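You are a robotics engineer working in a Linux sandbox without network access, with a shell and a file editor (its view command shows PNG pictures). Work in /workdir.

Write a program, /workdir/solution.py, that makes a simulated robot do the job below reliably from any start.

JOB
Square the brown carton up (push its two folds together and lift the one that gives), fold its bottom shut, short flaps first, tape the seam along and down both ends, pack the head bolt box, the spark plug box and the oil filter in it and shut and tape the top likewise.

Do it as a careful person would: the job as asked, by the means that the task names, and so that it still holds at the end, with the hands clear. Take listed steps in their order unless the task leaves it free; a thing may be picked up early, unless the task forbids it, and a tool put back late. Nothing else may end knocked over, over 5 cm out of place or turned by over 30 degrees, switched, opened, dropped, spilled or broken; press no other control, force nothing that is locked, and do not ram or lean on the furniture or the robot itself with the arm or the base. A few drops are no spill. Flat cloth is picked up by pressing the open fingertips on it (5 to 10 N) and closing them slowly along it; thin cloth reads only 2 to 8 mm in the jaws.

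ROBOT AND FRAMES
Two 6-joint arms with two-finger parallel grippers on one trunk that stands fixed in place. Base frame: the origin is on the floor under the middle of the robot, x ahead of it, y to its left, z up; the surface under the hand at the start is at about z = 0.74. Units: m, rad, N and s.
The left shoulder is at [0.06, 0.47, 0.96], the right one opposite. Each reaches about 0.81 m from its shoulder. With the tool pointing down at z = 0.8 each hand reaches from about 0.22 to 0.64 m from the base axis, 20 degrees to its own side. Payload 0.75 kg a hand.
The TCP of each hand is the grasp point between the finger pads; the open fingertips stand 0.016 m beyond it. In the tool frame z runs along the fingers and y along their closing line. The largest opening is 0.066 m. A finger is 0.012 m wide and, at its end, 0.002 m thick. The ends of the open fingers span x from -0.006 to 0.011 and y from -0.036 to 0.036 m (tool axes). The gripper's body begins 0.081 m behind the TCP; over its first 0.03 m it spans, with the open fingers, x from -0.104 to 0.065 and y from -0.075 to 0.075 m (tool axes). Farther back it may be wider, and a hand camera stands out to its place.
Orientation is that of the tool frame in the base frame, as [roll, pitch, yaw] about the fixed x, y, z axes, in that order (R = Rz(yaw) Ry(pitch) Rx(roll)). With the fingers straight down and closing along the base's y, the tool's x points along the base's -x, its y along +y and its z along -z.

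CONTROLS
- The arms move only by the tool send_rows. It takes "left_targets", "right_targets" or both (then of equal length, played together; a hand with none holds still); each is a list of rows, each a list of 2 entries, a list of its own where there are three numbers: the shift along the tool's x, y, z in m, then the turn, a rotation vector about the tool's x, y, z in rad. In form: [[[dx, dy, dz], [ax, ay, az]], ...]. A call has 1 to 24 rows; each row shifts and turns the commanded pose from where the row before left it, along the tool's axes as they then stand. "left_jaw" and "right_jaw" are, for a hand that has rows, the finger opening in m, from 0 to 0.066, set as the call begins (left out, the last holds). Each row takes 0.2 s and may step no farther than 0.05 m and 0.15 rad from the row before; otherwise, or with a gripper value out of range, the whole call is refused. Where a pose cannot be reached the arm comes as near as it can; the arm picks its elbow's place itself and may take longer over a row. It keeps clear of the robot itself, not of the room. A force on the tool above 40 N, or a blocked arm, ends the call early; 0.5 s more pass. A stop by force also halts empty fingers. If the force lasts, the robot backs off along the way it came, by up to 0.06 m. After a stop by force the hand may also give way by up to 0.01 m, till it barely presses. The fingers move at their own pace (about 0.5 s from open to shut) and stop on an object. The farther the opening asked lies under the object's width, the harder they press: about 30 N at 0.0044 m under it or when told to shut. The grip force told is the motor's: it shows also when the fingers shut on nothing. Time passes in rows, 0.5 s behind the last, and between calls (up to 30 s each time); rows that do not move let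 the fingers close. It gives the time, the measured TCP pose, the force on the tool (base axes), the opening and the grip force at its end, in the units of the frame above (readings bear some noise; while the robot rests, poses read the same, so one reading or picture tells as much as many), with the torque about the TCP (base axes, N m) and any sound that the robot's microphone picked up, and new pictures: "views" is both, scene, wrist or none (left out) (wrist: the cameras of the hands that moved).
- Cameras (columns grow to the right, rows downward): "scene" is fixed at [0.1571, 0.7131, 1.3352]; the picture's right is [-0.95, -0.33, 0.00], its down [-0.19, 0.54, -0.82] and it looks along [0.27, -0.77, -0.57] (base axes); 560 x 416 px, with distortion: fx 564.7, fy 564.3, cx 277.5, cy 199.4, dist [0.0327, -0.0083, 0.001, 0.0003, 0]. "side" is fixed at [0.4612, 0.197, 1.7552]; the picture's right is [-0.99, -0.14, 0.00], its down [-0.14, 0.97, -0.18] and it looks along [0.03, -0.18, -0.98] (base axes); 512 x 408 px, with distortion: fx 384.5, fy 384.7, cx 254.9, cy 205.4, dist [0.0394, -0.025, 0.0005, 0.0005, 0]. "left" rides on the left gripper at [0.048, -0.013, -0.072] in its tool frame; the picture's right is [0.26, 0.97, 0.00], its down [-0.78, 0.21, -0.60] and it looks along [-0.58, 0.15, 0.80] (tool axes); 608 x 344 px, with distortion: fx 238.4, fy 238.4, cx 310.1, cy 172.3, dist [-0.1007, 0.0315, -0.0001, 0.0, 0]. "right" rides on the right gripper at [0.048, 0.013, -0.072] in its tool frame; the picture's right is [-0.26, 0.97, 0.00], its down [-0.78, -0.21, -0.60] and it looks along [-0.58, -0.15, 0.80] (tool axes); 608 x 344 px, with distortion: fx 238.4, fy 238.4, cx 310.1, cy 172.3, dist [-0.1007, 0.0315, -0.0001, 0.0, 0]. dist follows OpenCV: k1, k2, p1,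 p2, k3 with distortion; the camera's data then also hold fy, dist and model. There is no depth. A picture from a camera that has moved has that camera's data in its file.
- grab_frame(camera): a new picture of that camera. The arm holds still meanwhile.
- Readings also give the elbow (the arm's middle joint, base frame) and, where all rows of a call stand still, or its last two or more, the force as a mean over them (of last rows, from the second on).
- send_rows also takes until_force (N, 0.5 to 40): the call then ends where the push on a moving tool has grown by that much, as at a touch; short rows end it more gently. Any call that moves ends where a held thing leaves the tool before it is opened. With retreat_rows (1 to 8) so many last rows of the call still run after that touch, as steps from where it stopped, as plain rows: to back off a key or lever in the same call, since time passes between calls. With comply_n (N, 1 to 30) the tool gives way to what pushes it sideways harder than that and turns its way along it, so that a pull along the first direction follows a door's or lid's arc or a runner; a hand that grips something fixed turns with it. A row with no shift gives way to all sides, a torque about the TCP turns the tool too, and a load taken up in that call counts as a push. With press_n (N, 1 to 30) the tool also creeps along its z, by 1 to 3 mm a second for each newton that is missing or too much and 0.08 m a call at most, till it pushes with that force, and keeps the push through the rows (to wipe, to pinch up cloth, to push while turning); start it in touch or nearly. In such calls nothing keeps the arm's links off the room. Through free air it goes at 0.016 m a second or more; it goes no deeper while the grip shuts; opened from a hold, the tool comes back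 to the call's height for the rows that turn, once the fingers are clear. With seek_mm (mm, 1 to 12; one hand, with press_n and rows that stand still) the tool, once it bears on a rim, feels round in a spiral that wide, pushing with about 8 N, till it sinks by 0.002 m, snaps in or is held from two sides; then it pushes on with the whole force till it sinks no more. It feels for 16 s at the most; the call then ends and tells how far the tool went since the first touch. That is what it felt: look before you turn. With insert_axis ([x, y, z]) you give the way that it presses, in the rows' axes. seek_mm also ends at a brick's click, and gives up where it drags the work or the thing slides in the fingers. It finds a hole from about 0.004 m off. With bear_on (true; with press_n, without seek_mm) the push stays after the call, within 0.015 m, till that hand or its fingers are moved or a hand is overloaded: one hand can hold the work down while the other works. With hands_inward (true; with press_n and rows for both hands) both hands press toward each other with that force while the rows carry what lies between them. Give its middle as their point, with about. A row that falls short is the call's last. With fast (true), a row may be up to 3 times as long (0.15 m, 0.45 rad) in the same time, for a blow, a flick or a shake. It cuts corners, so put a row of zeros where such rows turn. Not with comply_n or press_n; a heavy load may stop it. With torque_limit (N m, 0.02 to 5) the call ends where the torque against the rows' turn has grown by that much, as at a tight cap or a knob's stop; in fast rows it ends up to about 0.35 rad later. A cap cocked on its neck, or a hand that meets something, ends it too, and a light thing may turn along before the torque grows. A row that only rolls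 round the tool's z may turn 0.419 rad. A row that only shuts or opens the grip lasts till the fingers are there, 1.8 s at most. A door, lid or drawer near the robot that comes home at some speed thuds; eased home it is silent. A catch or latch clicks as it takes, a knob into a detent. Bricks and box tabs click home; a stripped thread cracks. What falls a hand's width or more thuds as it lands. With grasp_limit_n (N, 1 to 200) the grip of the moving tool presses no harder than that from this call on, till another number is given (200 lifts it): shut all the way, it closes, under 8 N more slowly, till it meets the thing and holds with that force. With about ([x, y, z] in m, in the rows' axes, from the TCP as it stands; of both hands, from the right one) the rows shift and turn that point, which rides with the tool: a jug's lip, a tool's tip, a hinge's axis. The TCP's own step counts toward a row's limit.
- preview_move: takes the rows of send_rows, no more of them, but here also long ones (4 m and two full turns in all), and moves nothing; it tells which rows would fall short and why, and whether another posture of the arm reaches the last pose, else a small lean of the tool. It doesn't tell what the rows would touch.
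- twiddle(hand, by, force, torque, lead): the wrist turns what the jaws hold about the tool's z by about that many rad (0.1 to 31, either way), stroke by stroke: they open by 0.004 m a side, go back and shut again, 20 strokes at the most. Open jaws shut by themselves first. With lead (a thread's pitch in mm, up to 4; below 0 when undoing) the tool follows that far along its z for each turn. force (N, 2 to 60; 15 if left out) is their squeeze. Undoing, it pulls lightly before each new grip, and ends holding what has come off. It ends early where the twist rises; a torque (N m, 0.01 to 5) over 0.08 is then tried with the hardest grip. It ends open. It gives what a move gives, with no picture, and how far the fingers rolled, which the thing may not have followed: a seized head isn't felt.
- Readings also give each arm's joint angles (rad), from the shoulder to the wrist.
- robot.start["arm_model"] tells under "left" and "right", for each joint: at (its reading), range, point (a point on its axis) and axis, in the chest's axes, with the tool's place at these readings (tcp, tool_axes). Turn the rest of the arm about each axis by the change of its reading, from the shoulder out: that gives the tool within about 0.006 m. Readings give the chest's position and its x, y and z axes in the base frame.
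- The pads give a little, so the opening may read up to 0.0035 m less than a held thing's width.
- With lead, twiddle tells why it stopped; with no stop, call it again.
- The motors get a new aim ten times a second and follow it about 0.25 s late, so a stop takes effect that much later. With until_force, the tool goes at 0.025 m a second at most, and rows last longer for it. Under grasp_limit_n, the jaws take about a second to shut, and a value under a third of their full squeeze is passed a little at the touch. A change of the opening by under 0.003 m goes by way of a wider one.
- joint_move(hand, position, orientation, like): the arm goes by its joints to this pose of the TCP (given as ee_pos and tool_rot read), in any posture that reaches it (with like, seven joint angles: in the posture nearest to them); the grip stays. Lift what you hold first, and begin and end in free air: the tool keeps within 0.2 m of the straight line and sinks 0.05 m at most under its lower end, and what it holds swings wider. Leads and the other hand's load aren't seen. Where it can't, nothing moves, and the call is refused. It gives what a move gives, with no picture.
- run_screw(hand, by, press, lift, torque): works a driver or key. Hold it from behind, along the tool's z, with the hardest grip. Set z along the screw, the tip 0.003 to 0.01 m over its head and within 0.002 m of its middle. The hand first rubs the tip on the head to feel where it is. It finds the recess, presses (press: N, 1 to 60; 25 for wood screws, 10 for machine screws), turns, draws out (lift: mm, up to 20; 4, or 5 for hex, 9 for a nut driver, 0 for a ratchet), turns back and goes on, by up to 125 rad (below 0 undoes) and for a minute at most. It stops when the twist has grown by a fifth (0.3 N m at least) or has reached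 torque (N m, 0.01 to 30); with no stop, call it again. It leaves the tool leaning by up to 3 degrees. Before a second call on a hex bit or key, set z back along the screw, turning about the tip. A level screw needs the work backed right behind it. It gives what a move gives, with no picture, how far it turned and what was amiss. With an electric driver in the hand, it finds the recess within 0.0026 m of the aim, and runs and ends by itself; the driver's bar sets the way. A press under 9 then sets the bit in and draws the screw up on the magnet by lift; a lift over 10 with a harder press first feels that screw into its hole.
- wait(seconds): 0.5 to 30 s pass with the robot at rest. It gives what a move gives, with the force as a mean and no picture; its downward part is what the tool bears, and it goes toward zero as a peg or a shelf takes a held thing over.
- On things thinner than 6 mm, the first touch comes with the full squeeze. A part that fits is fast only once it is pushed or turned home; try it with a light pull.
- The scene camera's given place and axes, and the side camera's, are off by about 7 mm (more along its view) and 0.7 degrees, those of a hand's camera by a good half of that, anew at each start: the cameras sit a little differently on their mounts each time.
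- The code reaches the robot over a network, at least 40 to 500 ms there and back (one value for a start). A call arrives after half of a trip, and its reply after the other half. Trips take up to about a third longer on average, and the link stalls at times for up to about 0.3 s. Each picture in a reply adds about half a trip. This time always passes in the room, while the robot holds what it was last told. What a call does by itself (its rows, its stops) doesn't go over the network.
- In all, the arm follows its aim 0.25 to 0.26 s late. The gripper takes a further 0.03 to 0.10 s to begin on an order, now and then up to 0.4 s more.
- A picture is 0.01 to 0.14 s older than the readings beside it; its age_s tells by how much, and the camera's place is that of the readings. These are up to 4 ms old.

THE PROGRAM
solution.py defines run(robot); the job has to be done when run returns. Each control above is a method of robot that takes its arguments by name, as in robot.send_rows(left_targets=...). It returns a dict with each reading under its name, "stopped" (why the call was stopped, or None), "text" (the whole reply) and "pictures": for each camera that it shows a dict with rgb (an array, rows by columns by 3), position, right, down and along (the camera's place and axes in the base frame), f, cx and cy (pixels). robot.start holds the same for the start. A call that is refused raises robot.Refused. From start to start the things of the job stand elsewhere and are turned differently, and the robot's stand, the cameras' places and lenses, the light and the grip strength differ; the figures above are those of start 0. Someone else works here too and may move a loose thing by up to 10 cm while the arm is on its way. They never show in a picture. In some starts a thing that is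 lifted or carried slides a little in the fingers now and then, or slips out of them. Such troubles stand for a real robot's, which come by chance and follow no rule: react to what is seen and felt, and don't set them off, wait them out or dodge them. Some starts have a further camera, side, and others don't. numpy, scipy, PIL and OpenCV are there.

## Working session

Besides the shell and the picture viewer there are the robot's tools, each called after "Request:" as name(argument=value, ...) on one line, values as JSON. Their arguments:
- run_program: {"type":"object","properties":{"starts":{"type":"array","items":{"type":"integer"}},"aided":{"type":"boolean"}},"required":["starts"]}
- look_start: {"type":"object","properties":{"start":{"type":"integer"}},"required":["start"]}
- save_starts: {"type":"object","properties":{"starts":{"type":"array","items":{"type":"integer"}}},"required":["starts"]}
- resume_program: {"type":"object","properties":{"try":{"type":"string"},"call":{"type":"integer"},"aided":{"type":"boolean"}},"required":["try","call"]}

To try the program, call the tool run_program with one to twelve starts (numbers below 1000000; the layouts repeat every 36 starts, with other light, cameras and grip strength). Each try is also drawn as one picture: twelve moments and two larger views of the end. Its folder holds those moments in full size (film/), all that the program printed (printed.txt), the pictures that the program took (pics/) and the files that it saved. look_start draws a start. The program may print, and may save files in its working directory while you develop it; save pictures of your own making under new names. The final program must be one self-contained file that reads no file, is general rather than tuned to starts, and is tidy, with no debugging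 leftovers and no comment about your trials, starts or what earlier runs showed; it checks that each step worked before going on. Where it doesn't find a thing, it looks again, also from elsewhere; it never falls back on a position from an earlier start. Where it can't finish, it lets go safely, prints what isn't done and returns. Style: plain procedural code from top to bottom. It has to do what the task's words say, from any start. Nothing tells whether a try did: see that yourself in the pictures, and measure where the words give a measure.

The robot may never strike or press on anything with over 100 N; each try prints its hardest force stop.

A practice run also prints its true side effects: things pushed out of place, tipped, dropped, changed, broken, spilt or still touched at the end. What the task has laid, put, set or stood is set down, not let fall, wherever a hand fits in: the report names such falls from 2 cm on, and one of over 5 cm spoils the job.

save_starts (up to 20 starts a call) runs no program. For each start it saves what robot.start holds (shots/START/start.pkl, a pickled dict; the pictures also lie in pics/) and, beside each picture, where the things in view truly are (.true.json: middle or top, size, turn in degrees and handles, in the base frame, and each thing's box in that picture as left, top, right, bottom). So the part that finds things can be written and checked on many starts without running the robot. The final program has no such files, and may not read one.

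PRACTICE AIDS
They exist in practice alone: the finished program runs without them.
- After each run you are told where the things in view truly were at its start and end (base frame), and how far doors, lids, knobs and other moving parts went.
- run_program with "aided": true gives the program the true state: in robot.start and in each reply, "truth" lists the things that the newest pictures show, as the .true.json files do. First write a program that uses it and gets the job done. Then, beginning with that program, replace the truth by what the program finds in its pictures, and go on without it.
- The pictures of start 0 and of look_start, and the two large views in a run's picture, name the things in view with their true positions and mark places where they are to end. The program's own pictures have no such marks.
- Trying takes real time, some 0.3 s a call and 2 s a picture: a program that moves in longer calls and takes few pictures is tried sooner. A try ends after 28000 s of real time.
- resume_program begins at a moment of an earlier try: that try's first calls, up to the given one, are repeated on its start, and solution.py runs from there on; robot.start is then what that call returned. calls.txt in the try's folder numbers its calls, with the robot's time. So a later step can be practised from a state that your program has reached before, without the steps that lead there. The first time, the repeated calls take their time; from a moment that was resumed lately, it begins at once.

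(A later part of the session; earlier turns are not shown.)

```bash
cd /workdir; cat src/a_geometry.py src/b_arms.py
```

```text
"""Squares up a carton, tapes its bottom, packs three parts in it and tapes its top.

Lengths are in m. A pose is a 4 x 4 matrix in the base frame. Angles are in degrees,
except for joint angles and rotation vectors, which are in rad.
"""
from itertools import product

import cv2
import numpy as np
from scipy.ndimage import map_coordinates
from scipy.optimize import least_squares
from scipy.spatial.transform import Rotation

EX, EY, EZ = np.eye(3)
TABLE = 0.74
HANDS = ('left', 'right')
SIDE = {'left': 1, 'right': -1}
OTHER = {'left': 'right', 'right': 'left'}


# ---------------------------------------------------------------- geometry

def vec(*values):
    return np.array(values, float)


def unit(v):
    return v / np.linalg.norm(v, axis=-1, keepdims=True)


def sin(angle):
    return np.sin(np.radians(angle))


def cos(angle):
    return np.cos(np.radians(angle))


def wrap(angle, period=360):
    return (angle + period / 2) % period - period / 2


def shift(x, y=None, z=None):
    """The pose that moves by a vector, or a stack of such poses."""
    p = np.asarray(x, float) if y is None else np.stack(np.broadcast_arrays(x, y, z), -1)
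    T = np.zeros(p.shape[:-1] + (4, 4)) + np.eye(4)
    T[..., :3, 3] = p
    return T


def turn(axis, angle):
    """The pose that turns about the axis 'x', 'y' or 'z', or a stack of such poses."""
    i, j = {'x': (1, 2), 'y': (2, 0), 'z': (0, 1)}[axis]
    T = np.zeros(np.shape(angle) + (4, 4)) + np.eye(4)
    T[..., i, i] = T[..., j, j] = cos(angle)
    T[..., j, i] = sin(angle)
    T[..., i, j] = -sin(angle)
    return T


def twist(position, rotation_vector):
    T = shift(position)
    T[:3, :3] = cv2.Rodrigues(np.array(rotation_vector, float))[0]
    return T


def rotation_vector(T):
    return Rotation.from_matrix(T[..., :3, :3]).as_rotvec()


def inverse(T):
    return np.linalg.inv(T)


def origin(T):
    return T[..., :3, 3]


def axis(T, i):
    return T[..., :3, i]


def apply(T, points):
    return np.asarray(points, float) @ np.swapaxes(T[..., :3, :3], -1, -2) + (origin(T) if T.ndim == 2 else origin(T)[..., None, :])


def at(position, T):
    """The orientation of T at another position."""
    return shift(position - origin(T)) @ T


def heading(direction):
    return np.degrees(np.arctan2(direction[..., 1], direction[..., 0]))


def lying(x, y, yaw, z=TABLE):
    return shift(x, y, z) @ turn('z', yaw)


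def pointing(azimuth, dip, spin=0):
    """A tool orientation. With no spin the fingers close level and the camera is underneath."""
    return turn('z', azimuth) @ turn('y', 90 + np.asarray(dip, float)) @ turn('z', spin)


def subdivide(ways, step, angle):
    """Fills in poses between those of each hand's way, equally many for all hands."""
    ways = {hand: np.array(way) for hand, way in ways.items()}
    turns = {hand: rotation_vector(inverse(way[:-1]) @ way[1:]) for hand, way in ways.items()}
    counts = np.max([np.maximum(np.linalg.norm(np.diff(origin(way), axis=0), axis=1) / step,
                                np.linalg.norm(turns[hand], axis=1) / angle) for hand, way in ways.items()], axis=0)
    counts = np.maximum(np.ceil(counts - 1e-6), 1).astype(int)
    leg = np.repeat(np.arange(len(counts)), counts)
    part = np.concatenate([np.arange(1, n + 1) / n for n in counts])[:, None]
    filled = {}
    for hand, way in ways.items():
        poses = shift(origin(way[leg]) * (1 - part) + origin(way[leg + 1]) * part)
        poses[:, :3, :3] = way[leg, :3, :3] @ Rotation.from_rotvec(turns[hand][leg] * part).as_matrix()
        filled[hand] = np.concatenate([way[:1], poses])
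    return filled


# ---------------------------------------------------------------- the arms

SHOULDER = {'left': vec(0.06, 0.47, 0.9605), 'right': vec(0.06, -0.47, 0.9605)}
UPPER_ARM, FOREARM, WRIST, ELBOW_SET = 0.30594, 0.30, 0.20, 0.1974
LOWEST = vec(-3.054, -1.815, 0.035, -3.054, -1.8326, -3.054)
HIGHEST = vec(3.054, 1.2217, 3.1067, 3.054, 2.199, 3.054)
FINGER_END = 0.016
WIDE = 0.066

# Spheres (x, y, z, radius) in the tool frame; those of a finger move out with half the opening.
FINGER_SPHERES = np.array([[0, 0.001, 0.011, 0.006], [0, 0.003, -0.005, 0.009], [0, 0.007, -0.025, 0.014], [0, 0.012, -0.05, 0.02]])
BODY_SPHERES = np.array([[0, y, -0.094, 0.02] for y in (-0.058, -0.03, 0, 0.03, 0.058)]
                        + [[0.048, 0, -0.092, 0.022], [-0.065, 0, -0.125, 0.027], [-0.093, 0, -0.125, 0.027],
                           [0, 0, -0.125, 0.034], [0, 0, -0.16, 0.036], [0, 0, -0.2, 0.045]])

ROBOT = {}
ARM = {hand: {'offset': np.zeros(6), 'load': np.zeros((0, 4)), 'busy': None} for hand in HANDS}
OBSTACLES = {'table': [(shift(0.5, 0, TABLE - 0.5), vec(2, 2, 0.5))],
             'trunk': [(shift(-0.03, 0, 0.6), vec(0.205, 0.6, 0.245))]}


def forward(hand, q):
    """The tool's pose and the elbow's place for joint angles, or for a stack of them."""
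    a = np.degrees(np.moveaxis(np.asarray(q, float), -1, 0))
    s = -SIDE[hand]
    base = turn('z', s * a[0])
    elbow = SHOULDER[hand] + UPPER_ARM * axis(base @ turn('y', a[1] + np.degrees(ELBOW_SET)), 2)
    forearm = shift(elbow) @ base @ turn('y', a[1] + a[2]) @ shift(0, 0, FOREARM)
    return forearm @ turn('z', s * a[3]) @ turn('y', a[4]) @ turn('z', s * a[5]) @ shift(0, 0, WRIST), elbow


def joints(hand, T, bend):
    """The joint angles for poses, with the wrist bent to the side `bend`, and how far they are from a limit."""
    s = -SIDE[hand]
    d = origin(T) - WRIST * axis(T, 2) - SHOULDER[hand]
    stretch = ((d * d).sum(-1) - UPPER_ARM ** 2 - FOREARM ** 2) / (2 * UPPER_ARM * FOREARM)
    elbow = np.arccos(np.clip(stretch, -1, 1))
    swing = np.arctan2(d[..., 1], d[..., 0])
    lean = (np.arctan2(np.hypot(d[..., 0], d[..., 1]), d[..., 2])
            - np.arctan2(FOREARM * np.sin(elbow), UPPER_ARM + FOREARM * np.cos(elbow)))
    M = turn('y', -np.degrees(lean + elbow)) @ turn('z', -np.degrees(swing)) @ T
    q = np.stack([s * swing, lean - ELBOW_SET, elbow + ELBOW_SET,
                  s * np.arctan2(bend * M[..., 1, 2], bend * M[..., 0, 2]),
                  bend * np.arccos(np.clip(M[..., 2, 2], -1, 1)),
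                  s * np.arctan2(bend * M[..., 2, 1], -bend * M[..., 2, 0])], -1)
    read = q - ARM[hand]['offset']
    limits = np.minimum(np.minimum(q, read) - LOWEST, HIGHEST - np.maximum(q, read)).min(-1)
    return q, np.minimum.reduce([limits, np.abs(q[..., 4]) - 0.12, elbow - 0.2 - np.maximum(stretch - 1, 0)])


def follow(hand, poses, bend):
    """The joint angles along a way, and their least distance from a limit."""
    q, margin = joints(hand, poses, bend)
    jump = np.abs(np.diff(q, axis=0)).max() if len(q) > 1 else 0
    return q, min(margin.min(), 1.0 - jump)


def bend_of(hand):
    return 1 if ARM[hand]['q'][4] >= 0 else -1


def spheres(hand, q, jaw):
    """Centres and radii of spheres round the fingers, the gripper, the forearm and the load, for a stack of joint angles."""
    T, elbow = forward(hand, q)
    finger = FINGER_SPHERES + vec(0, jaw / 2, 0, 0)
    gripper = np.vstack([finger, finger * vec(1, -1, 1, 1), BODY_SPHERES])
    wrist = origin(T) - WRIST * axis(T, 2)
    forearm = np.stack([wrist + (elbow - wrist) * part for part in (0.2, 0.4, 0.6, 0.8, 1)], -2)
    load = ARM[hand]['load']
    return (np.concatenate([apply(T, gripper[:, :3]), forearm, apply(T, load[:, :3])], -2),
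            np.r_[gripper[:, 3], [0.045] * 5, load[:, 3]])


def distance(points, boxes):
    """How far points lie outside the nearest of some boxes (pose, half sizes)."""
    least = np.full(points.shape[:-1], np.inf)
    for T, half in boxes:
        d = np.abs((points - origin(T)) @ T[:3, :3]) - half
        least = np.minimum(least, np.linalg.norm(np.maximum(d, 0), axis=-1) + np.minimum(d.max(-1), 0))
    return least


def room(hand, q, jaw, touching=(), moving=()):
    """The free space round an arm for a stack of joint angles.

    The fingers and their load may meet what is `touching`, and what is `moving` does not count.
    """
    centres, radii = spheres(hand, q, jaw)
    body = slice(2 * len(FINGER_SPHERES), 2 * len(FINGER_SPHERES) + len(BODY_SPHERES) + 5)
    free = np.full(len(q), np.inf)
    for name, boxes in OBSTACLES.items():
        if name not in moving:
            part = body if name in touching else slice(None)
            free = np.minimum(free, (distance(centres[:, part], boxes) - radii[part]).min(-1))
    if OTHER[hand] not in moving:
        free = np.minimum(free, (distance_to_arm(centres, OTHER[hand]) - radii).min(-1) - 0.01)
    return free


def distance_to_arm(points, hand):
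    centres, radii = spheres(hand, ARM[hand]['q'][None], ARM[hand]['jaw'])
    return (np.linalg.norm(points[..., None, :] - centres[0], axis=-1) - radii).min(-1)


def motor_joints(hand, reply):
    """The joint angles as the motors read them, refined by the tool's pose."""
    coarse = vec(*reply[hand + '_joint angles'])[[0, 1, 3, 4, 5, 6]]
    fine = joints(hand, read_pose(hand, reply), 1 if coarse[4] >= 0 else -1)[0]
    return fine if np.abs(fine - coarse).max() < 0.03 else coarse


def read_pose(hand, reply):
    return twist(reply[hand + '_ee_pos'], Rotation.from_euler('xyz', reply[hand + '_tool_rot']).as_rotvec())


def where(hand):
    """Where the tool truly is."""
    return forward(hand, motor_joints(hand, ROBOT['reply']) + ARM[hand]['offset'])[0]


def opening(hand):
    return ROBOT['reply'][hand + '_finger_gap']


def aim(hand, by=0):
    """Where the tool was last sent, shifted."""
    return shift(by + np.zeros(3)) @ ARM[hand]['aim']


def lag(hand):
    return origin(aim(hand)) - origin(where(hand))


def command_for(hand, q, drag):
    """The pose to command so that the joints come to rest at q, although their friction holds them back."""
    play = vec(0.0035, 0.0135 + 0.012 * abs(np.sin(q[1] + ELBOW_SET)), 0.008, 0.003, 0.004, 0.003)
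    return forward(hand, q - ARM[hand]['offset'] + play * drag)[0]


def take_bearings(hand):
    """Takes the place at which a free arm rests as the result of its last command."""
    arm = ARM[hand]
    arm['q'] = motor_joints(hand, ROBOT['reply']) + arm['offset']
    arm['command'] = command_for(hand, arm['q'], arm['drag'])


def stand_still(hands):
    """Gives up the hands' aims, as after a stop."""
    for hand in hands:
        ARM[hand].update(drag=np.zeros(6), aim=where(hand))
        take_bearings(hand)


def start_arms(robot):
    ROBOT.update(robot=robot, reply=robot.start)
    for hand in HANDS:
        ARM[hand]['jaw'] = opening(hand)
    stand_still(HANDS)


def send(paths, jaws=None, **options):
    """Drives the arms through stacks of joint angles. Gives the text of the replies.

    A pinched crease that gives way stops the arms like a thing that is lost; they then go on.
    """
    rows = {hand: [] for hand in paths}
    for step in zip(*paths.values()):
        goals, pieces = {}, 1
        for hand, q in zip(paths, step):
            arm = ARM[hand]
            arm['drag'] = np.clip(arm['drag'] + (q - arm['q']) / 0.001, -1, 1)
            arm['q'] = q
            goals[hand] = command_for(hand, q, arm['drag'])
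            change = inverse(arm['command']) @ goals[hand]
            pieces = max(pieces, int(max(np.linalg.norm(origin(change)) / 0.0495, np.linalg.norm(rotation_vector(change)) / 0.149)) + 1)
        for hand, goal in goals.items():
            change = inverse(ARM[hand]['command']) @ goal
            move, spin = origin(change) / pieces, rotation_vector(change) / pieces
            rows[hand] += [[apply(twist(0 * EZ, -k * spin), move).tolist(), spin.tolist()] for k in range(pieces)]
            ARM[hand]['command'] = goal
    for hand in paths:
        ARM[hand]['aim'] = forward(hand, ARM[hand]['q'])[0]
    for hand, jaw in (jaws or {}).items():
        ARM[hand]['jaw'] = options[hand + '_jaw'] = float(min(jaw, WIDE))
    text = ''
    for first in range(0, len(rows[hand]), 24):
        reply = ROBOT['robot'].send_rows(**{hand + '_targets': rows[hand][first:first + 24] for hand in rows}, **options)
        ROBOT['reply'] = reply
        text += reply['text']
        dbg_reply(paths)
        if reply['stopped'] or 'out of reach' in reply['text']:
            stand_still(paths)
            if 'left the tool' not in (reply['stopped'] or '') or any(len(arm['load']) for arm in ARM.values()):
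                raise RuntimeError('a move was cut short: %s' % (reply['stopped'] or 'out of reach'))
            done = 1 + sum(np.abs(path - ARM[hand]['q']).max(1) for hand, path in paths.items()).argmin()
            return text + send({hand: path[done:] for hand, path in paths.items()}, **options)
    return text


def press(ways, step=0.01, jaws=None, **options):
    """Moves the hands through lists of poses, in touch with something or about to be."""
    ways = subdivide({hand: [aim(hand)] + list(way) for hand, way in ways.items()}, step, min(0.12, step * 6))
    paths = {}
    for hand, way in ways.items():
        q, margin = follow(hand, way, bend_of(hand))
        if margin < min(-0.1, follow(hand, way[:1], bend_of(hand))[1]):
            raise RuntimeError('the %s arm cannot follow its way' % hand)
        paths[hand] = q[1:]
    return send(paths, jaws, **options)


def glide(ways, step=0.03, jaws=None, **options):
    """Moves the hands through lists of poses in free air."""
    press(ways, step, jaws, **options)
    for hand in ways:
        take_bearings(hand)


def bear_down(hand, way):
    """Presses along a way, as far as the joints' ranges allow."""
    way = subdivide({hand: [aim(hand), *way]}, 0.008, 0.05)[hand]
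    margins = joints(hand, way, bend_of(hand))[1]
    press({hand: way[1:max(np.argmax(np.r_[margins, 0] < 0.035), 2)]})


def settle(*hands):
    """Corrects what the last free move fell short by."""
    for _ in range(3):
        astray = [hand for hand in hands if np.linalg.norm(lag(hand)) > 0.0015]
        if astray:
            glide({hand: [aim(hand)] for hand in astray})


def set_jaws(jaws, **options):
    for hand, jaw in jaws.items():
        ARM[hand]['jaw'] = jaw
        options.update({hand + '_jaw': jaw, hand + '_targets': [[[0, 0, 0], [0, 0, 0]]] * 3})
    for _ in range(2):
        ROBOT['reply'] = ROBOT['robot'].send_rows(**options)
        dbg_reply(jaws)
        if not ROBOT['reply']['stopped']:
            return
        stand_still(jaws)


def wait(seconds):
    ROBOT['reply'] = ROBOT['robot'].wait(seconds=seconds)


def feel(directions, farthest, step=0.003, give=0.003):
    """Advances the hands in small steps until each falls behind or is pushed back. Gives the poses of those that met something."""
    before = {hand: lag(hand) @ d for hand, d in directions.items()}
    met = {}
    for _ in range(round(farthest / step)):
        going = {hand: d for hand, d in directions.items() if hand not in met}
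        if going:
            press({hand: [aim(hand, step * d)] for hand, d in going.items()})
        met.update({hand: where(hand) for hand, d in going.items()
                    if lag(hand) @ d - before[hand] > give or d @ ROBOT['reply'][hand + '_ft_force'] < -17})
    return met


def joint_path(hand, corners):
    """Joint angles along straight lines between corners. The wrist passes its straight pose by itself."""
    stops = [corners[0]]
    for b in corners[1:]:
        a = stops[-1]
        if a[4] * b[4] < 0:
            middle = a + (b - a) * a[4] / (a[4] - b[4])
            stops += [middle + vec(0, 0, 0, 0, 0.17 * np.sign(end[4]), 0) for end in (a, b)]
        stops.append(b)
    path = [stops[0][None]]
    for a, b in zip(stops, stops[1:]):
        T = forward(hand, np.linspace(a, b, 9))[0]
        length = np.linalg.norm(np.diff(origin(T), axis=0), axis=1).max() / 0.038
        angle = np.linalg.norm(rotation_vector(inverse(T[:-1]) @ T[1:]), axis=1).max() / 0.125
        count = 1 if a[4] * b[4] < 0 else int(max(8 * length, 8 * angle, np.abs(b - a).max() / 0.14)) + 1
        path.append(np.linspace(a, b, count + 1)[1:])
    return np.vstack(path)


def route(hand, goal, jaw):
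    """A short way by the joints to the goal that keeps clear of everything, or None."""
    start = ARM[hand]['q']
    jaw = max(jaw, ARM[hand]['jaw'])
    ends = room(hand, np.array([start, goal]), jaw)
    chance = np.random.default_rng(0)
    for tried in range(400):
        spread = min(tried / 60, 1)
        between = [start + (goal - start) * part + spread * (chance.normal(size=6) * vec(0.25, 0.2, 0.25, 0.2, 0.3, 0.2) - vec(0, 0.25, 0, 0, 0, 0))
                   for part in (chance.uniform(0, 0.15), chance.uniform(0.85, 1))] if tried else []
        between = [np.clip(q, LOWEST + vec(0.15, 0.15, 0.5, 0.15, 0.15, 0.15), HIGHEST - 0.15) for q in between]
        if any(abs(q[4]) < 0.2 for q in between):
            continue
        path = joint_path(hand, [start] + between + [goal])
        steps = np.abs(np.diff(path, axis=0)).max(1)
        gone = np.r_[0, np.cumsum(steps)]
        needed = np.minimum(0.04, np.minimum(ends[0] + 0.06 * gone, ends[1] + 0.06 * (gone[-1] - gone))) - 0.004
        if (room(hand, path, jaw) >= needed).all():
            return path[1:]
    return None


def eased(path):
    """The steps of a path after its start, with the last ones shortened so that the arm does not overshoot."""
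    last = len(path) - 1
    places = np.r_[np.arange(1, last - 2), last - vec(2.1, 1.4, 0.8, 0.35, 0.1, 0)]
    return np.column_stack([np.interp(places[places > 0], np.arange(len(path)), angles) for angles in path.T])


def swing(hand, path, jaw):
    """Drives a free arm along a route. Rows cannot take the wrist through its straight pose, so that is a joint move."""
    arm = ARM[hand]
    for piece in np.split(path, np.flatnonzero(np.diff(path[:, 4] >= 0)) + 1):
        if piece[0, 4] * arm['q'][4] < 0:
            q = piece[0] - arm['offset']
            T = forward(hand, q)[0]
            ROBOT['reply'] = ROBOT['robot'].joint_move(
                hand=hand, position=origin(T).tolist(), like=np.insert(q, 2, 0).tolist(),
                orientation=Rotation.from_matrix(T[:3, :3]).as_euler('xyz').tolist())
            arm.update(q=piece[0], command=T)
            if len(piece) > 5:
                swing(hand, piece[1:3], jaw)
                piece = piece[3:]
        send({hand: eased(np.vstack([arm['q'], piece]))}, {hand: jaw})
    take_bearings(hand)


def travel(hand, goal, jaw=WIDE):
    """Takes a hand through free air to joint angles. The other hand makes way if it has to and can."""
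    path = route(hand, goal, jaw) if room(hand, goal[None], jaw)[0] > -0.005 else None
    if path is None and not ARM[OTHER[hand]]['busy']:
        park(OTHER[hand])
    path = route(hand, goal, jaw) if path is None else path
    if path is None:
        raise RuntimeError('no free way for the %s arm' % hand)
    swing(hand, path, jaw)


def park(hand):
    goal = joints(hand, shift(0.33, 0.42 * SIDE[hand], 1.06) @ pointing(0, 80), 1)[0]
    path = route(hand, goal, ARM[hand]['jaw'])
    if path is None:
        raise RuntimeError('no free way for the %s arm' % hand)
    swing(hand, path, ARM[hand]['jaw'])


def rate(hand, way, jaw, touching=(), moving=()):
    """How well a hand can follow a way: 1 at best, below 0 if it cannot. Also gives the first joint angles."""
    way = subdivide({hand: list(way) + [way[-1]]}, 0.04, 0.2)[hand]
    now = bend_of(hand)
    q, margin = follow(hand, way, now)
    if margin < 0.3:
        q, margin = max((q, margin), follow(hand, way, -now), key=lambda path: path[1] + 0.02 * (path[0][0, 4] * now > 0))
    mark = min(margin / 0.3, 1)
    if mark > -1:
        mark = min(mark, room(hand, q, jaw, touching, (OTHER[hand],) * (not ARM[OTHER[hand]]['busy']) + moving).min() / 0.025)
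    return mark, q[0]


def best(hand, way_of, options, jaw, touching=(), moving=()):
    """The way that rates best, with its mark. Options are a cost, which counts against the mark, and arguments for `way_of`."""
    top, chosen = -np.inf, None
    for cost, *choice in sorted(options, key=lambda option: option[0]):
        if 1 - cost <= top:
            break
        way = way_of(*choice)
        mark, q = rate(hand, way, jaw, touching, moving)
        if mark - cost - (mark < 0) > top:
            top, chosen = mark - cost - (mark < 0), {'mark': mark, 'way': way, 'q': q, 'jaw': jaw, 'choice': choice}
    return chosen


def worst(plans):
    return min(plan['mark'] for plan in plans.values())


def approach(plans):
    """Brings the hands to the first poses of their ways, in a posture from which they can follow them."""
    dbg('approach', {hand: (plan['mark'], plan['choice']) for hand, plan in plans.items()})
    if worst(plans) < -0.3:
        raise RuntimeError('it is out of reach or hemmed in')
    for idle in set(HANDS) - set(plans):
        if not ARM[idle]['busy'] and distance_to_arm(origin(plans[OTHER[idle]]['way']), idle).min() < 0.24:
            park(idle)
    for hand in 2 * sorted(plans, key=lambda hand: -room(hand, plans[hand]['q'][None], plans[hand]['jaw'])[0]):
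        if np.abs(plans[hand]['q'] - ARM[hand]['q']).max() > 0.1 or ARM[hand]['jaw'] != plans[hand]['jaw']:
            travel(hand, plans[hand]['q'], plans[hand]['jaw'])


def part_of(plans, first, last=None):
    return {hand: plan['way'][first:last] for hand, plan in plans.items()}


def way_out(hand):
    """A step upward: back along the fingers, unless the trunk or the end of a joint is in the way."""
    T = aim(hand)
    steps = shift(0.025 * unit(EZ + np.array([-axis(T, 2), 0 * EZ, EX, unit(SHOULDER[hand] - origin(T))]))) @ T
    q, margin = joints(hand, steps, bend_of(hand))
    centres, radii = spheres(hand, q, 0)
    free = (distance(centres, OBSTACLES['trunk']) - radii).min(1)
    return steps[np.minimum(np.minimum(margin / 0.05, free / 0.005), 1).argmax()]


def withdraw(*hands):
    """Draws hands back and up until they are clear."""
    for _ in range(7):
        tight = [hand for hand in hands if room(hand, ARM[hand]['q'][None], ARM[hand]['jaw'])[0] < 0.02]
        if tight:
            glide({hand: [way_out(hand)] for hand in tight}, 0.015)


def fingertip(T, finger=0, jaw=0):
    """The tool's pose that puts the end of a finger (-1 or 1, or 0 for their middle) at T."""
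    return T @ shift(0, -finger * jaw / 2, -FINGER_END)
```

```bash
cd /workdir; cat src/g_flaps.py src/j_job.py; cat dev/hooks.py
```

```text
# ---------------------------------------------------------------- the flaps

PINCH_JAW = 0.06
TAPING_PLACE = vec(0.39, -0.16, -42)
SPREADING_PLACE = vec(0.39, -0.09, -82)


def short_flap_way(hand, T, dip, spin):
    """The inner finger folds a short flap in, while the outer one comes down outside its wall."""
    angles = np.arange(0, 91, 10)
    radii = 0.06 - 0.028 * angles / 90
    inward = np.r_[-0.05, -0.025, radii * sin(angles) - 0.004 * cos(angles), 0.032]
    upward = np.r_[0.065, 0.06, radii * cos(angles) + 0.004 * sin(angles), -0.007]
    hinge = T @ turn('z', 90 - 90 * SIDE[hand]) @ shift(SHORT_HINGE)
    return fingertip(hinge @ shift(inward, 0, upward) @ pointing(0, dip, spin), np.sign(spin), PINCH_JAW)


def plan_short_flaps(T):
    return {hand: best(hand, lambda spin: short_flap_way(hand, T, 65, spin), [(0, 90), (0, -90)], PINCH_JAW, (), ('carton',)) for hand in HANDS}


def pinched_angle(hand):
    """How far a short flap is bent, by the inner fingertip's depth and its distance from the one outside the wall."""
    depth = (origin(JOB['carton']) + SHORT_HINGE - apply(where(hand), FINGER_END * EZ))[2] - opening(hand) / 2 * cos(65)
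    return 97 + heading(vec(opening(hand) * sin(65) - CARD / 2, depth))


def fold_short_flaps():
    """Folds both short flaps in at once, and pinches their creases. They spring back by nearly half the angle."""
    bring_carton([taping_mark, lambda T: worst(plan_short_flaps(T)), lambda T: worst(plan_long_flaps(T))], TAPING_PLACE)
    plans = plan_short_flaps(JOB['carton'])
    approach(plans)
    glide(part_of(plans, 1, 2), 0.02)
    check_carton(*HANDS)
    press(part_of(plans, 2), 0.012)
    settle(*HANDS)
    for deeper in (0.003, 0.007, 0.011, 0.015):
        loose = [hand for hand in HANDS if deeper < 0.005 or pinched_angle(hand) < (146 if JOB['packed'] else 154)]
        for _ in range(2 * bool(loose)):
            set_jaws(dict.fromkeys(loose, 0.012))
        if loose:
            press({hand: [shift(-deeper * EZ) @ plans[hand]['way'][-1]] for hand in loose}, 0.003)
        dbg_truth('pinched %s' % [round(pinched_angle(hand)) for hand in HANDS])
    wait(20)
    resting_angles = [0.57 * pinched_angle(hand) for hand in HANDS]
    set_jaws(dict.fromkeys(HANDS, 0.05))
    glide({hand: [aim(hand, -0.12 * axis(aim(hand), 2))] for hand in HANDS}, 0.015)
    note_carton(JOB['carton'], JOB['square'], [*resting_angles, *JOB['upper'][2:]], JOB['lower'])
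    withdraw(*HANDS)
    find_standing()


def long_flap_way(hand, T, slant, dip, spin):
    """The shut fingers push a long flap shut, in step with the other. One that hangs outward is wedged up by its edge."""
    first = np.minimum(JOB['upper'][2:], 30)
    angles = np.maximum(np.r_[[first.min()] * 3, np.linspace(first.min(), 0, 4)[1:] * (first.min() < 0), np.linspace(max(first.min(), 0), 90, 12)[1:]],
                        first[int(hand == 'left')])
    bent = np.maximum(angles, 0)
    R = pointing(slant, dip, spin)
    normals = np.column_stack([0 * bent, cos(bent), sin(bent)])
    off = CARD / 2 + np.abs(normals @ R[:3, :2]) @ vec(0.006, 0.002) + np.r_[0.03, 0.024, np.zeros(len(angles) - 2)]
    short_of_edge = np.interp(angles, (-25, 5, 60, 90), (0.032, 0.0136, 0.0136, 0.0256))
    edges = FLAP * np.column_stack([0 * bent, -sin(angles), cos(angles)])
    tips = edges - short_of_edge[:, None] * np.column_stack([0 * bent, -sin(bent), cos(bent)]) + off[:, None] * normals
    tips[0, 2] += 0.07
    return fingertip(T @ turn('z', 90 - 90 * SIDE[hand]) @ shift(LONG_HINGE * vec(1, -1, 1) + tips) @ R)


def plan_long_flaps(T):
    options = [(abs(slant + 20) / 150 + (dip - 42) / 100, slant, dip, spin) for slant in (-20, -12, -32) for dip in (42, 52) for spin in (90, -90)]
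    return {hand: best(hand, lambda *choice: long_flap_way(hand, T, *choice), options, 0, (), ('carton',)) for hand in HANDS}


def shutting_moves(plans):
    """The moves that shut the long flaps. At the bottom they are pushed at once, so that the carton does not slide.

    At the top the near flap is limp. So the right hand first braces the wall under it, while the left hand shuts the
    stiff far flap and is sent farther for it, as the arm gives.
    """
    rows = (6, 7), (7, 8), (8, 9), (9, 11), (11, 14), (14, 17)
    if not JOB['packed']:
        return [part_of(plans, first, last) for first, last in rows]
    T, near = JOB['carton'], plans['right']['way']
    tips = LONG_HINGE * vec(1, -1, 1) + [(0, 0.015, 0.03), (0, 0.015, -0.011), (0, 0.002, -0.011)]
    bracing = fingertip(T @ turn('z', 180) @ shift(tips) @ pointing(*plans['right']['choice']))
    farther = np.interp(range(17), (5, 7, 11, 14), (0, 0.012, 0.012, 0)) * (JOB['upper'][3] < 25)
    far = shift(-np.outer(farther, axis(T, 1))) @ plans['left']['way']
    return ([{'right': bracing}] + [{'left': far[first:last]} for first, last in rows]
            + [{'right': [bracing[1], bracing[0], near[5]]}] + [{'right': near[first:last]} for first, last in rows])


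def fold_long_flaps():
    """Shuts both long flaps and holds them for a while. They spring half open again."""
    bring_carton([taping_mark, lambda T: worst(plan_long_flaps(T))], TAPING_PLACE)
    plans = plan_long_flaps(JOB['carton'])
    approach(plans)
    glide(part_of(plans, 1, 2), 0.02)
    check_carton(*HANDS)
    press(part_of(plans, 2, 6), 0.01)
    dbg_truth('raised')
    for move in shutting_moves(plans):
        press(move, 0.012)
        dbg('shutting', (lag('right') - lag('left')) @ axis(JOB['carton'], 1)); dbg_truth('shutting')
        if (lag('right') - lag('left')) @ axis(JOB['carton'], 1) > 0.035:
            glide(part_of(plans, 1, 2), 0.015)
            JOB['short flaps down'] = False
            note_carton(JOB['carton'], JOB['square'], [70, 70, *JOB['upper'][2:]], JOB['lower'])
            raise RuntimeError('the long flaps catch on the short ones')
    feel(dict.fromkeys(HANDS, -EZ), 0.02, 0.003, 0.002)
    dbg_truth('shut')
    wait(28)
    glide({hand: [way[-1], way[-3], way[-6], way[-6], shift(0.05 * EZ) @ way[-7]] for hand, way in part_of(plans, 0).items()}, 0.015)
    note_carton(JOB['carton'], 90, [*JOB['upper'][:2], 53, 53], JOB['lower'])
    withdraw(*HANDS)
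    find_standing()
    if JOB['upper'][2:].min() < 38:
        raise RuntimeError('the long flaps are not folded in')


def steadying_way(T, along, dip, spin):
    """The right hand's fingers come down astride the far long flap."""
    flap = T @ shift(LONG_HINGE * vec(1, -1, 1))
    grip = origin(turn('x', JOB['upper'][3]) @ shift(along, 0, FLAP - 0.033))
    return fingertip(flap @ shift(grip + np.outer((0.11, 0.06, 0, -0.006), EZ)) @ pointing(180, dip, spin))


def spreading_way(T, slant, dip):
    """The left hand's shut fingers push the near long flap outward from the inside, until it points below its hinge.

    While they push sideways they are sent farther, as both arms give.
    """
    angles = np.r_[0, 0, np.linspace(0, -114, 13)]
    R = pointing(np.interp(-angles, (0, 90), (-slant, 30 - slant)), dip, 90)
    tips = origin(turn('x', -angles) @ shift(0, 0.008 + np.r_[0.016, 0.016, np.zeros(13)], 0.055))
    tips[:, 1] -= np.interp(-angles, (0, 45, 114), (0, 0.016, 0.006))
    tips[0, 2] += 0.07
    return fingertip(T @ shift(LONG_HINGE + tips) @ R)


def plan_spreading(T):
    steadying = [(abs(along - 0.03) * 3 + abs(dip - 60) / 100, along, dip, spin) for along in (0.03, 0.055) for dip in (60, 45, 75) for spin in (0, 180)]
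    spreading = [(abs(slant - 20) / 150 + abs(dip - 60) / 100, slant, dip) for slant in (20, 10, 30) for dip in (60, 52, 68)]
    return {'right': best('right', lambda *choice: steadying_way(T, *choice), steadying, 0.04, (), ('carton',)),
            'left': best('left', lambda *choice: spreading_way(T, *choice), spreading, 0, (), ('carton',))}


def spread_near_flap():
    """Bends the near long flap outward, to make room for a hand in the carton, which is held by its far flap meanwhile."""
    for _ in range(3):
        if JOB['upper'][2] < -50:
            return
        bring_carton([lambda T: worst(plan_spreading(T))], SPREADING_PLACE)
        plans = plan_spreading(JOB['carton'])
        approach(plans)
        check_carton(*HANDS)
        glide(part_of(plans, 1, 2), 0.015)
        glide({'right': plans['right']['way'][2:3]}, 0.012)
        set_jaws({'right': 0})
        press({'right': plans['right']['way'][3:]})
        dbg_truth('steadied')
        way = plans['left']['way']
        press({'left': way[2:8]}, 0.01)
        dbg_reply(HANDS); dbg_truth('spreading')
        press({'left': way[8:]}, 0.01)
        settle('left')
        dbg_reply(HANDS); dbg_truth('spread')
        wait(20)
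        glide({'left': [*way[-2:6:-1], shift(0.07 * EZ) @ way[7]]}, 0.015)
        set_jaws({'right': 0.04})
        glide({'right': plans['right']['way'][1::-1]}, 0.015)
        note_carton(JOB['carton'], JOB['square'], [*JOB['upper'][:2], -65, JOB['upper'][3]], JOB['lower'])
        withdraw(*HANDS)
        find_standing()


# ---------------------------------------------------------------- the job

def shut_and_tape():
    if not JOB.get('short flaps down'):
        fold_short_flaps()
        if JOB['upper'][:2].min() < 75:
            fold_short_flaps()
        JOB['short flaps down'] = True
    tape_seam()
    JOB['short flaps down'] = False


def let_go():
    """After trouble: puts down what the hands hold and draws them clear."""
    stand_still(HANDS)
    for hand in HANDS:
        held = ARM[hand]['busy']
        if held == 'tape gun' and opening(hand) > 0.01:
            put_gun_back()
        elif held in GOODS and opening(hand) > 0.01:
            take_part_back(hand)
        elif held in (*GOODS, 'tape gun'):
            print('The %s has slipped out of the fingers.' % held)
            note_thing(held, resting(held, *place_of(where(hand))))
        elif opening(hand) > ARM[hand]['jaw'] + 0.002 or 0 < ARM[hand]['jaw'] < 0.02:
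            set_jaws({hand: min(opening(hand) + 0.03, WIDE)})
        ARM[hand].update(busy=None, load=np.zeros((0, 4)))
        withdraw(hand)


def attempt(step, *arguments):
    """Does a step, and after trouble looks at the carton anew and goes on with it. Says whether it was done."""
    for tried in range(7):
        try:
            if tried:
                let_go()
            if tried and 'near edge' in JOB:
                find_tube() if 'tube' in JOB else find_standing()
            step(*arguments)
            return True
        except Exception as trouble:
            print('Trouble:', trouble)
            dbg('TROUBLE', traceback.format_exc())
    return False


STEPS = [('find the things', survey),
         ('square the carton up', square_up),
         ('stand it up', stand_up),
         ('shut and tape its bottom', shut_and_tape),
         ('turn it over', turn_over),
         ('open its top', make_ready_for_packing),
         *[('pack the ' + name, pack, name) for name in GOODS],
         ('shut and tape its top', shut_and_tape)]


def run(robot):
    start_arms(robot)
    dbg_resume(robot)
    for number, (_, *step) in enumerate(STEPS):
        if not attempt(*step):
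            print('Not done:', ', '.join(words for words, *_ in STEPS[number:]))
            break
        dbg_mark('s%d' % DEV['step']); DEV['step'] += 1
    else:
        print('The carton is packed and taped.')
    try:
        let_go()
        for hand in HANDS:
            park(hand)
    except Exception as trouble:
        print('The hands stay where they are:', trouble)
    dbg_end()
import pickle, base64, time, traceback, sys
DEV = {'log': None, 'n': 0, 'truth': {}, 't0': time.time(), 'step': 0}
def _f(v):
    if isinstance(v, np.ndarray):
        if v.shape == (4, 4): return 'T(%s|%s)' % (np.round(origin(v), 3), np.round(Rotation.from_matrix(v[:3, :3]).as_euler('xyz', degrees=True)).astype(int))
        return np.array2string(v, precision=3, suppress_small=True, max_line_width=300)
    if isinstance(v, (float, np.floating)): return '%.4g' % v
    if isinstance(v, (tuple, list)): return '(' + ' '.join(_f(x) for x in v) + ')'
    if isinstance(v, dict): return '{' + ' '.join('%s:%s' % (k, _f(x)) for k, x in v.items()) + '}'
    return str(v)
def dbg(*a):
    if DEV['log'] is None: DEV['log'] = open('log.txt', 'w') if 'OFFLINE' not in globals() else sys.stdout
    print(*[_f(x) for x in a], file=DEV['log'], flush=True)
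def dbg_reply(paths):
    r = ROBOT['reply']
    extra = [l.split(' (the readings')[0] for l in r['text'].split('\n') if l and not l.startswith(('left_', 'right_', 'clock', 'chest', 'right joints', 'left joints', 'stops so'))]
    s = '  .%d t%.0f' % (DEV['n'], r['clock'])
    for h in paths:
        DEV.setdefault('loads', []).append((h, joints(h, ARM[h]['command'], bend_of(h))[0], motor_joints(h, r), r[h + '_ft_force'], r[h + '_wrist_torque'], DEV['n']))
        m = where(h); a = forward(h, ARM[h]['q'])[0]
        s += ' %s %s e%s r%s F%s g%.1f' % (h[0], np.round(origin(m), 3), np.round((origin(m) - origin(a)) * 1000).astype(int), np.round(np.degrees(rotation_vector(m @ inverse(a)))).astype(int), np.round(r[h + '_ft_force']).astype(int), r[h + '_finger_gap'] * 1000)
    dbg(s, *extra)
class Counter:
    def __init__(s, r): s._r = r
    def __getattr__(s, k):
        v = getattr(s._r, k)
        if k in ('start', 'Refused'): return v
        def f(*a, **kw):
            DEV['n'] += 1; r = v(*a, **kw)
            DEV['fresh'] = {t['name']: t for t in r.get('truth') or []} or DEV.get('fresh', {})
            DEV['truth'].update(DEV['fresh'])
            return r
        return f
STATE = ('ARM', 'OBSTACLES', 'CAMERA', 'JOB')
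def dbg_mark(name):
    st = {k: globals()[k] for k in STATE if k in globals()}
    st.update(step=DEV['step'] + (name[0] == 's' and name[1:].isdigit()), n=DEV['n'], name=name, truth=DEV['truth'], reply={k: v for k, v in ROBOT['reply'].items() if k not in ('pictures', 'truth')})
    pickle.dump(st, open('mark_%s.pkl' % name, 'wb')); dbg('MARK', name, DEV['n'], 'real %.0f s' % (time.time() - DEV['t0']), 'cpu %.0f' % time.process_time())
def dbg_begin(robot):
    DEV['truth'].update({t['name']: t for t in robot.start.get('truth') or []})
    start_arms(Counter(robot))
    if not RESUME: return None
    st = min((pickle.loads(base64.b64decode(r)) for r in RESUME), key=lambda st: np.abs(vec(*st['reply']['left_ee_pos'], *st['reply']['right_ee_pos']) - vec(*robot.start['left_ee_pos'], *robot.start['right_ee_pos'])).sum()); DEV['n'] = st['n']; DEV['truth'].update(st['truth']); ROBOT['reply'] = st['reply']
    for k in STATE:
        if k in st: globals()[k].clear(); globals()[k].update(st[k])
    JOB.setdefault('packed', []); JOB['carton'][2, 3] > 0.79 and JOB['square'] > 80 and abs(JOB['carton'][2, 2]) > 0.9 and JOB.pop('tube', None) is None; DEV['step'] = st.get('step', 0)
    return st['name']
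def dbg_truth(tag='', cam='side'):
    """an extra picture, only for the truth"""
    try: r = ROBOT['robot'].grab_frame(camera=cam)
    except Exception: r = ROBOT['robot'].grab_frame(camera='scene')
    dbg_state(tag)
def dbg_state(tag=''):
    T = DEV.get('fresh', {}); c = T.get('brown carton', {})
    dbg('##', tag, c.get('centre'), c.get('yaw'), c.get('tilt'), ' '.join('%s=%d' % (''.join(w[0] for w in n[13:].replace(' flap', '').replace('bottom', 'B').replace('top', 'T').split()), t['now']) for n, t in sorted(T.items()) if 'now' in t))
def dbg_view(view): del DEV.setdefault('views', [])[:-12]; DEV['views'].append(dict({k: v for k, v in view.items() if k != 'colours'}, n=DEV['n'], truth=DEV.get('fresh')))
def dbg_draw(shape, view, T, edge, k=2):
    im = cv2.resize(view['rgb'], None, fx=k, fy=k, interpolation=cv2.INTER_CUBIC)
    for _, c in shape:
        n = len(c) // 2
        for i, j in [(a + o, (a + 1) % n + o) for o in (0, n) for a in range(n)] + ([(a, a + n) for a in range(n)] if n == 4 else []):
            P = np.linspace(c[i], c[j], 8)
            if (((P - origin(T)) @ axis(T, 2)) > 0.02).all():
                cv2.polylines(im, [np.clip((distort(view, flatten(T, P)) + 0.5) * k * 16 - 8, -1e5, 1e5).astype(np.int32)], False, (0, 255, 255), 1, cv2.LINE_AA, 4)
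    if edge is not None:
        for p, e in zip(edge[3], misses(shape, [view], [T], [edge])[0]): cv2.circle(im, tuple(((p + 0.5) * k).astype(int).tolist()), 2, (0, 0, 255) if abs(e) < 2 else (255, 0, 0), -1)
    return im
def dbg_fit(shape, views, eyes, edges): DEV['fit'] = (shape, views, eyes, edges)
def dbg_ims(k=2):
    shape, views, eyes, edges = DEV['fit']
    return [dbg_draw(shape, *a, k) for a in zip(views, eyes, edges)]
def dbg_gauge():
    return DEV.get('gauge', np.eye(4))
def dbg_save(tag):
    if 'OFFLINE' in globals(): return
    DEV['k'] = DEV.get('k', 0) + 1
    ims = dbg_ims(1); h = max(i.shape[0] for i in ims)
    cv2.imwrite('fit_%03d_%s.jpg' % (DEV['n'], tag.replace(' ', '')), np.hstack([np.pad(i, ((0, h - i.shape[0]), (0, 0), (0, 0))) for i in ims[-3:]])[:, :, ::-1])
def dbg_thing(name, place, doubt, share):
    t = DEV['truth'].get(name if name != 'tape gun' else 'red tape gun')
    dbg('THING', name, place, 'doubt', doubt * vec(1000, 1000, 1), 'share', share, 'true', t and (t['centre'], t['yaw'], t.get('tilt'))); dbg_save(name)
def dbg_carton(figures, doubt, share, n):
    dbg('CARTON', figures, 'doubt', np.round(doubt * np.r_[1000, 1000, np.ones(len(doubt) - 2)], 1), 'share', share, 'fits', n); dbg_state(); dbg_save('carton')
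def dbg_check(d, share):
    dbg('CHECK', d * vec(1000, 1000, 1), 'share', share); dbg_save('check')
def stages(robot, steps):
    at = dbg_begin(robot); names = [n for n, _ in steps]
    try:
        for n, f in steps[names.index(at) + 1 if at else 0:]:
            f(); dbg_mark(n)
    except Exception:
        dbg(traceback.format_exc()); print(traceback.format_exc()[-300:])
    pickle.dump(DEV.get('loads', []), open('loads.pkl', 'wb'))
    pickle.dump(DEV.get('views', [])[-40:], open('views.pkl', 'wb'))
def dbg_leaflet(place, views):
    t = DEV['truth'].get('leaflet')
    dbg('LEAFLET', place, origin(lying(*place) @ shift(0.0965, 0, 0))[:2], 'true', t and (t['centre'], t['yaw'] + 90), match(probes(leaflet_shape(lying(0, 0, 0))), lying(*place, 0)[None], views))
def dbg_gun(tag):
    dbg_truth(tag); g = DEV['fresh'].get('red tape gun')
    if not g: return
    W = where('right'); c, h = vec(*g['centre']), vec(*g['handles'][0]); I = inverse(W)
    s = '   gun in tool c %s h %s' % (np.round(apply(I, c) * 1000), np.round(apply(I, h) * 1000))
    if 'held' in JOB:
        G = W @ gun_in_hand(JOB['held']); C = inverse(JOB['carton'])
        u = axis(JOB['carton'], 0); d = unit(c - h); y = unit(u - d * (u @ d)); a = np.arctan2(0.017, 0.094); gx = d * np.cos(a) - y * np.sin(a); gy = d * np.sin(a) + y * np.cos(a); ro = c + 0.1415 * gx - 0.05 * gy
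        if 'gauge' not in JOB and 'brown carton left wall' in DEV['truth']:
            t = DEV['truth']['brown carton']; b = t['yaw'] + DEV['truth']['brown carton left wall']['now']
            JOB['gauge'] = (origin(JOB['carton']) - vec(*t['centre']) - 0.077 * vec(cos(b), sin(b), 0)) * vec(1, 1, 0)
        ro = ro + JOB.get('gauge', 0)
        f = lambda p: np.round((apply(C, p) * vec(-1, 1, 1) - LID * EZ) * 1000)
        s += ' roller true %s model %s lean %.0f model %.0f' % (f(ro), f(apply(G, ROLLER)), np.degrees(np.arctan2(gx @ u, -gx[2])), np.degrees(np.arctan2(axis(G, 0) @ u, -axis(G, 0)[2])))
    dbg(s, g['yaw'], g['tilt'])
def dbg_part(name, hand, tag):
    r = ROBOT['robot'].grab_frame(camera=hand); g = DEV['fresh'].get(name)
    if not g: dbg('PART', name, tag, 'unseen'); return
    c = vec(*g['centre']) + JOB.get('gauge', 0)
    dbg('PART', name[:5], hand, tag, g['centre'], g['yaw'], g.get('tilt'), 'in tool', np.round(apply(inverse(where(hand)), c) * 1000), 'in carton', np.round(apply(inverse(JOB['carton']), c) * 1000), 'gap', opening(hand) * 1000)

def dbg_resume(robot):
    if dbg_begin(robot): del STEPS[:DEV['step']]
    if 'LAST' in globals(): del STEPS[LAST + 1 - DEV['step']:]
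def dbg_end():
    pickle.dump(DEV.get('views', [])[-40:], open('views.pkl', 'wb')); dbg('END', ROBOT['reply']['clock'])
```

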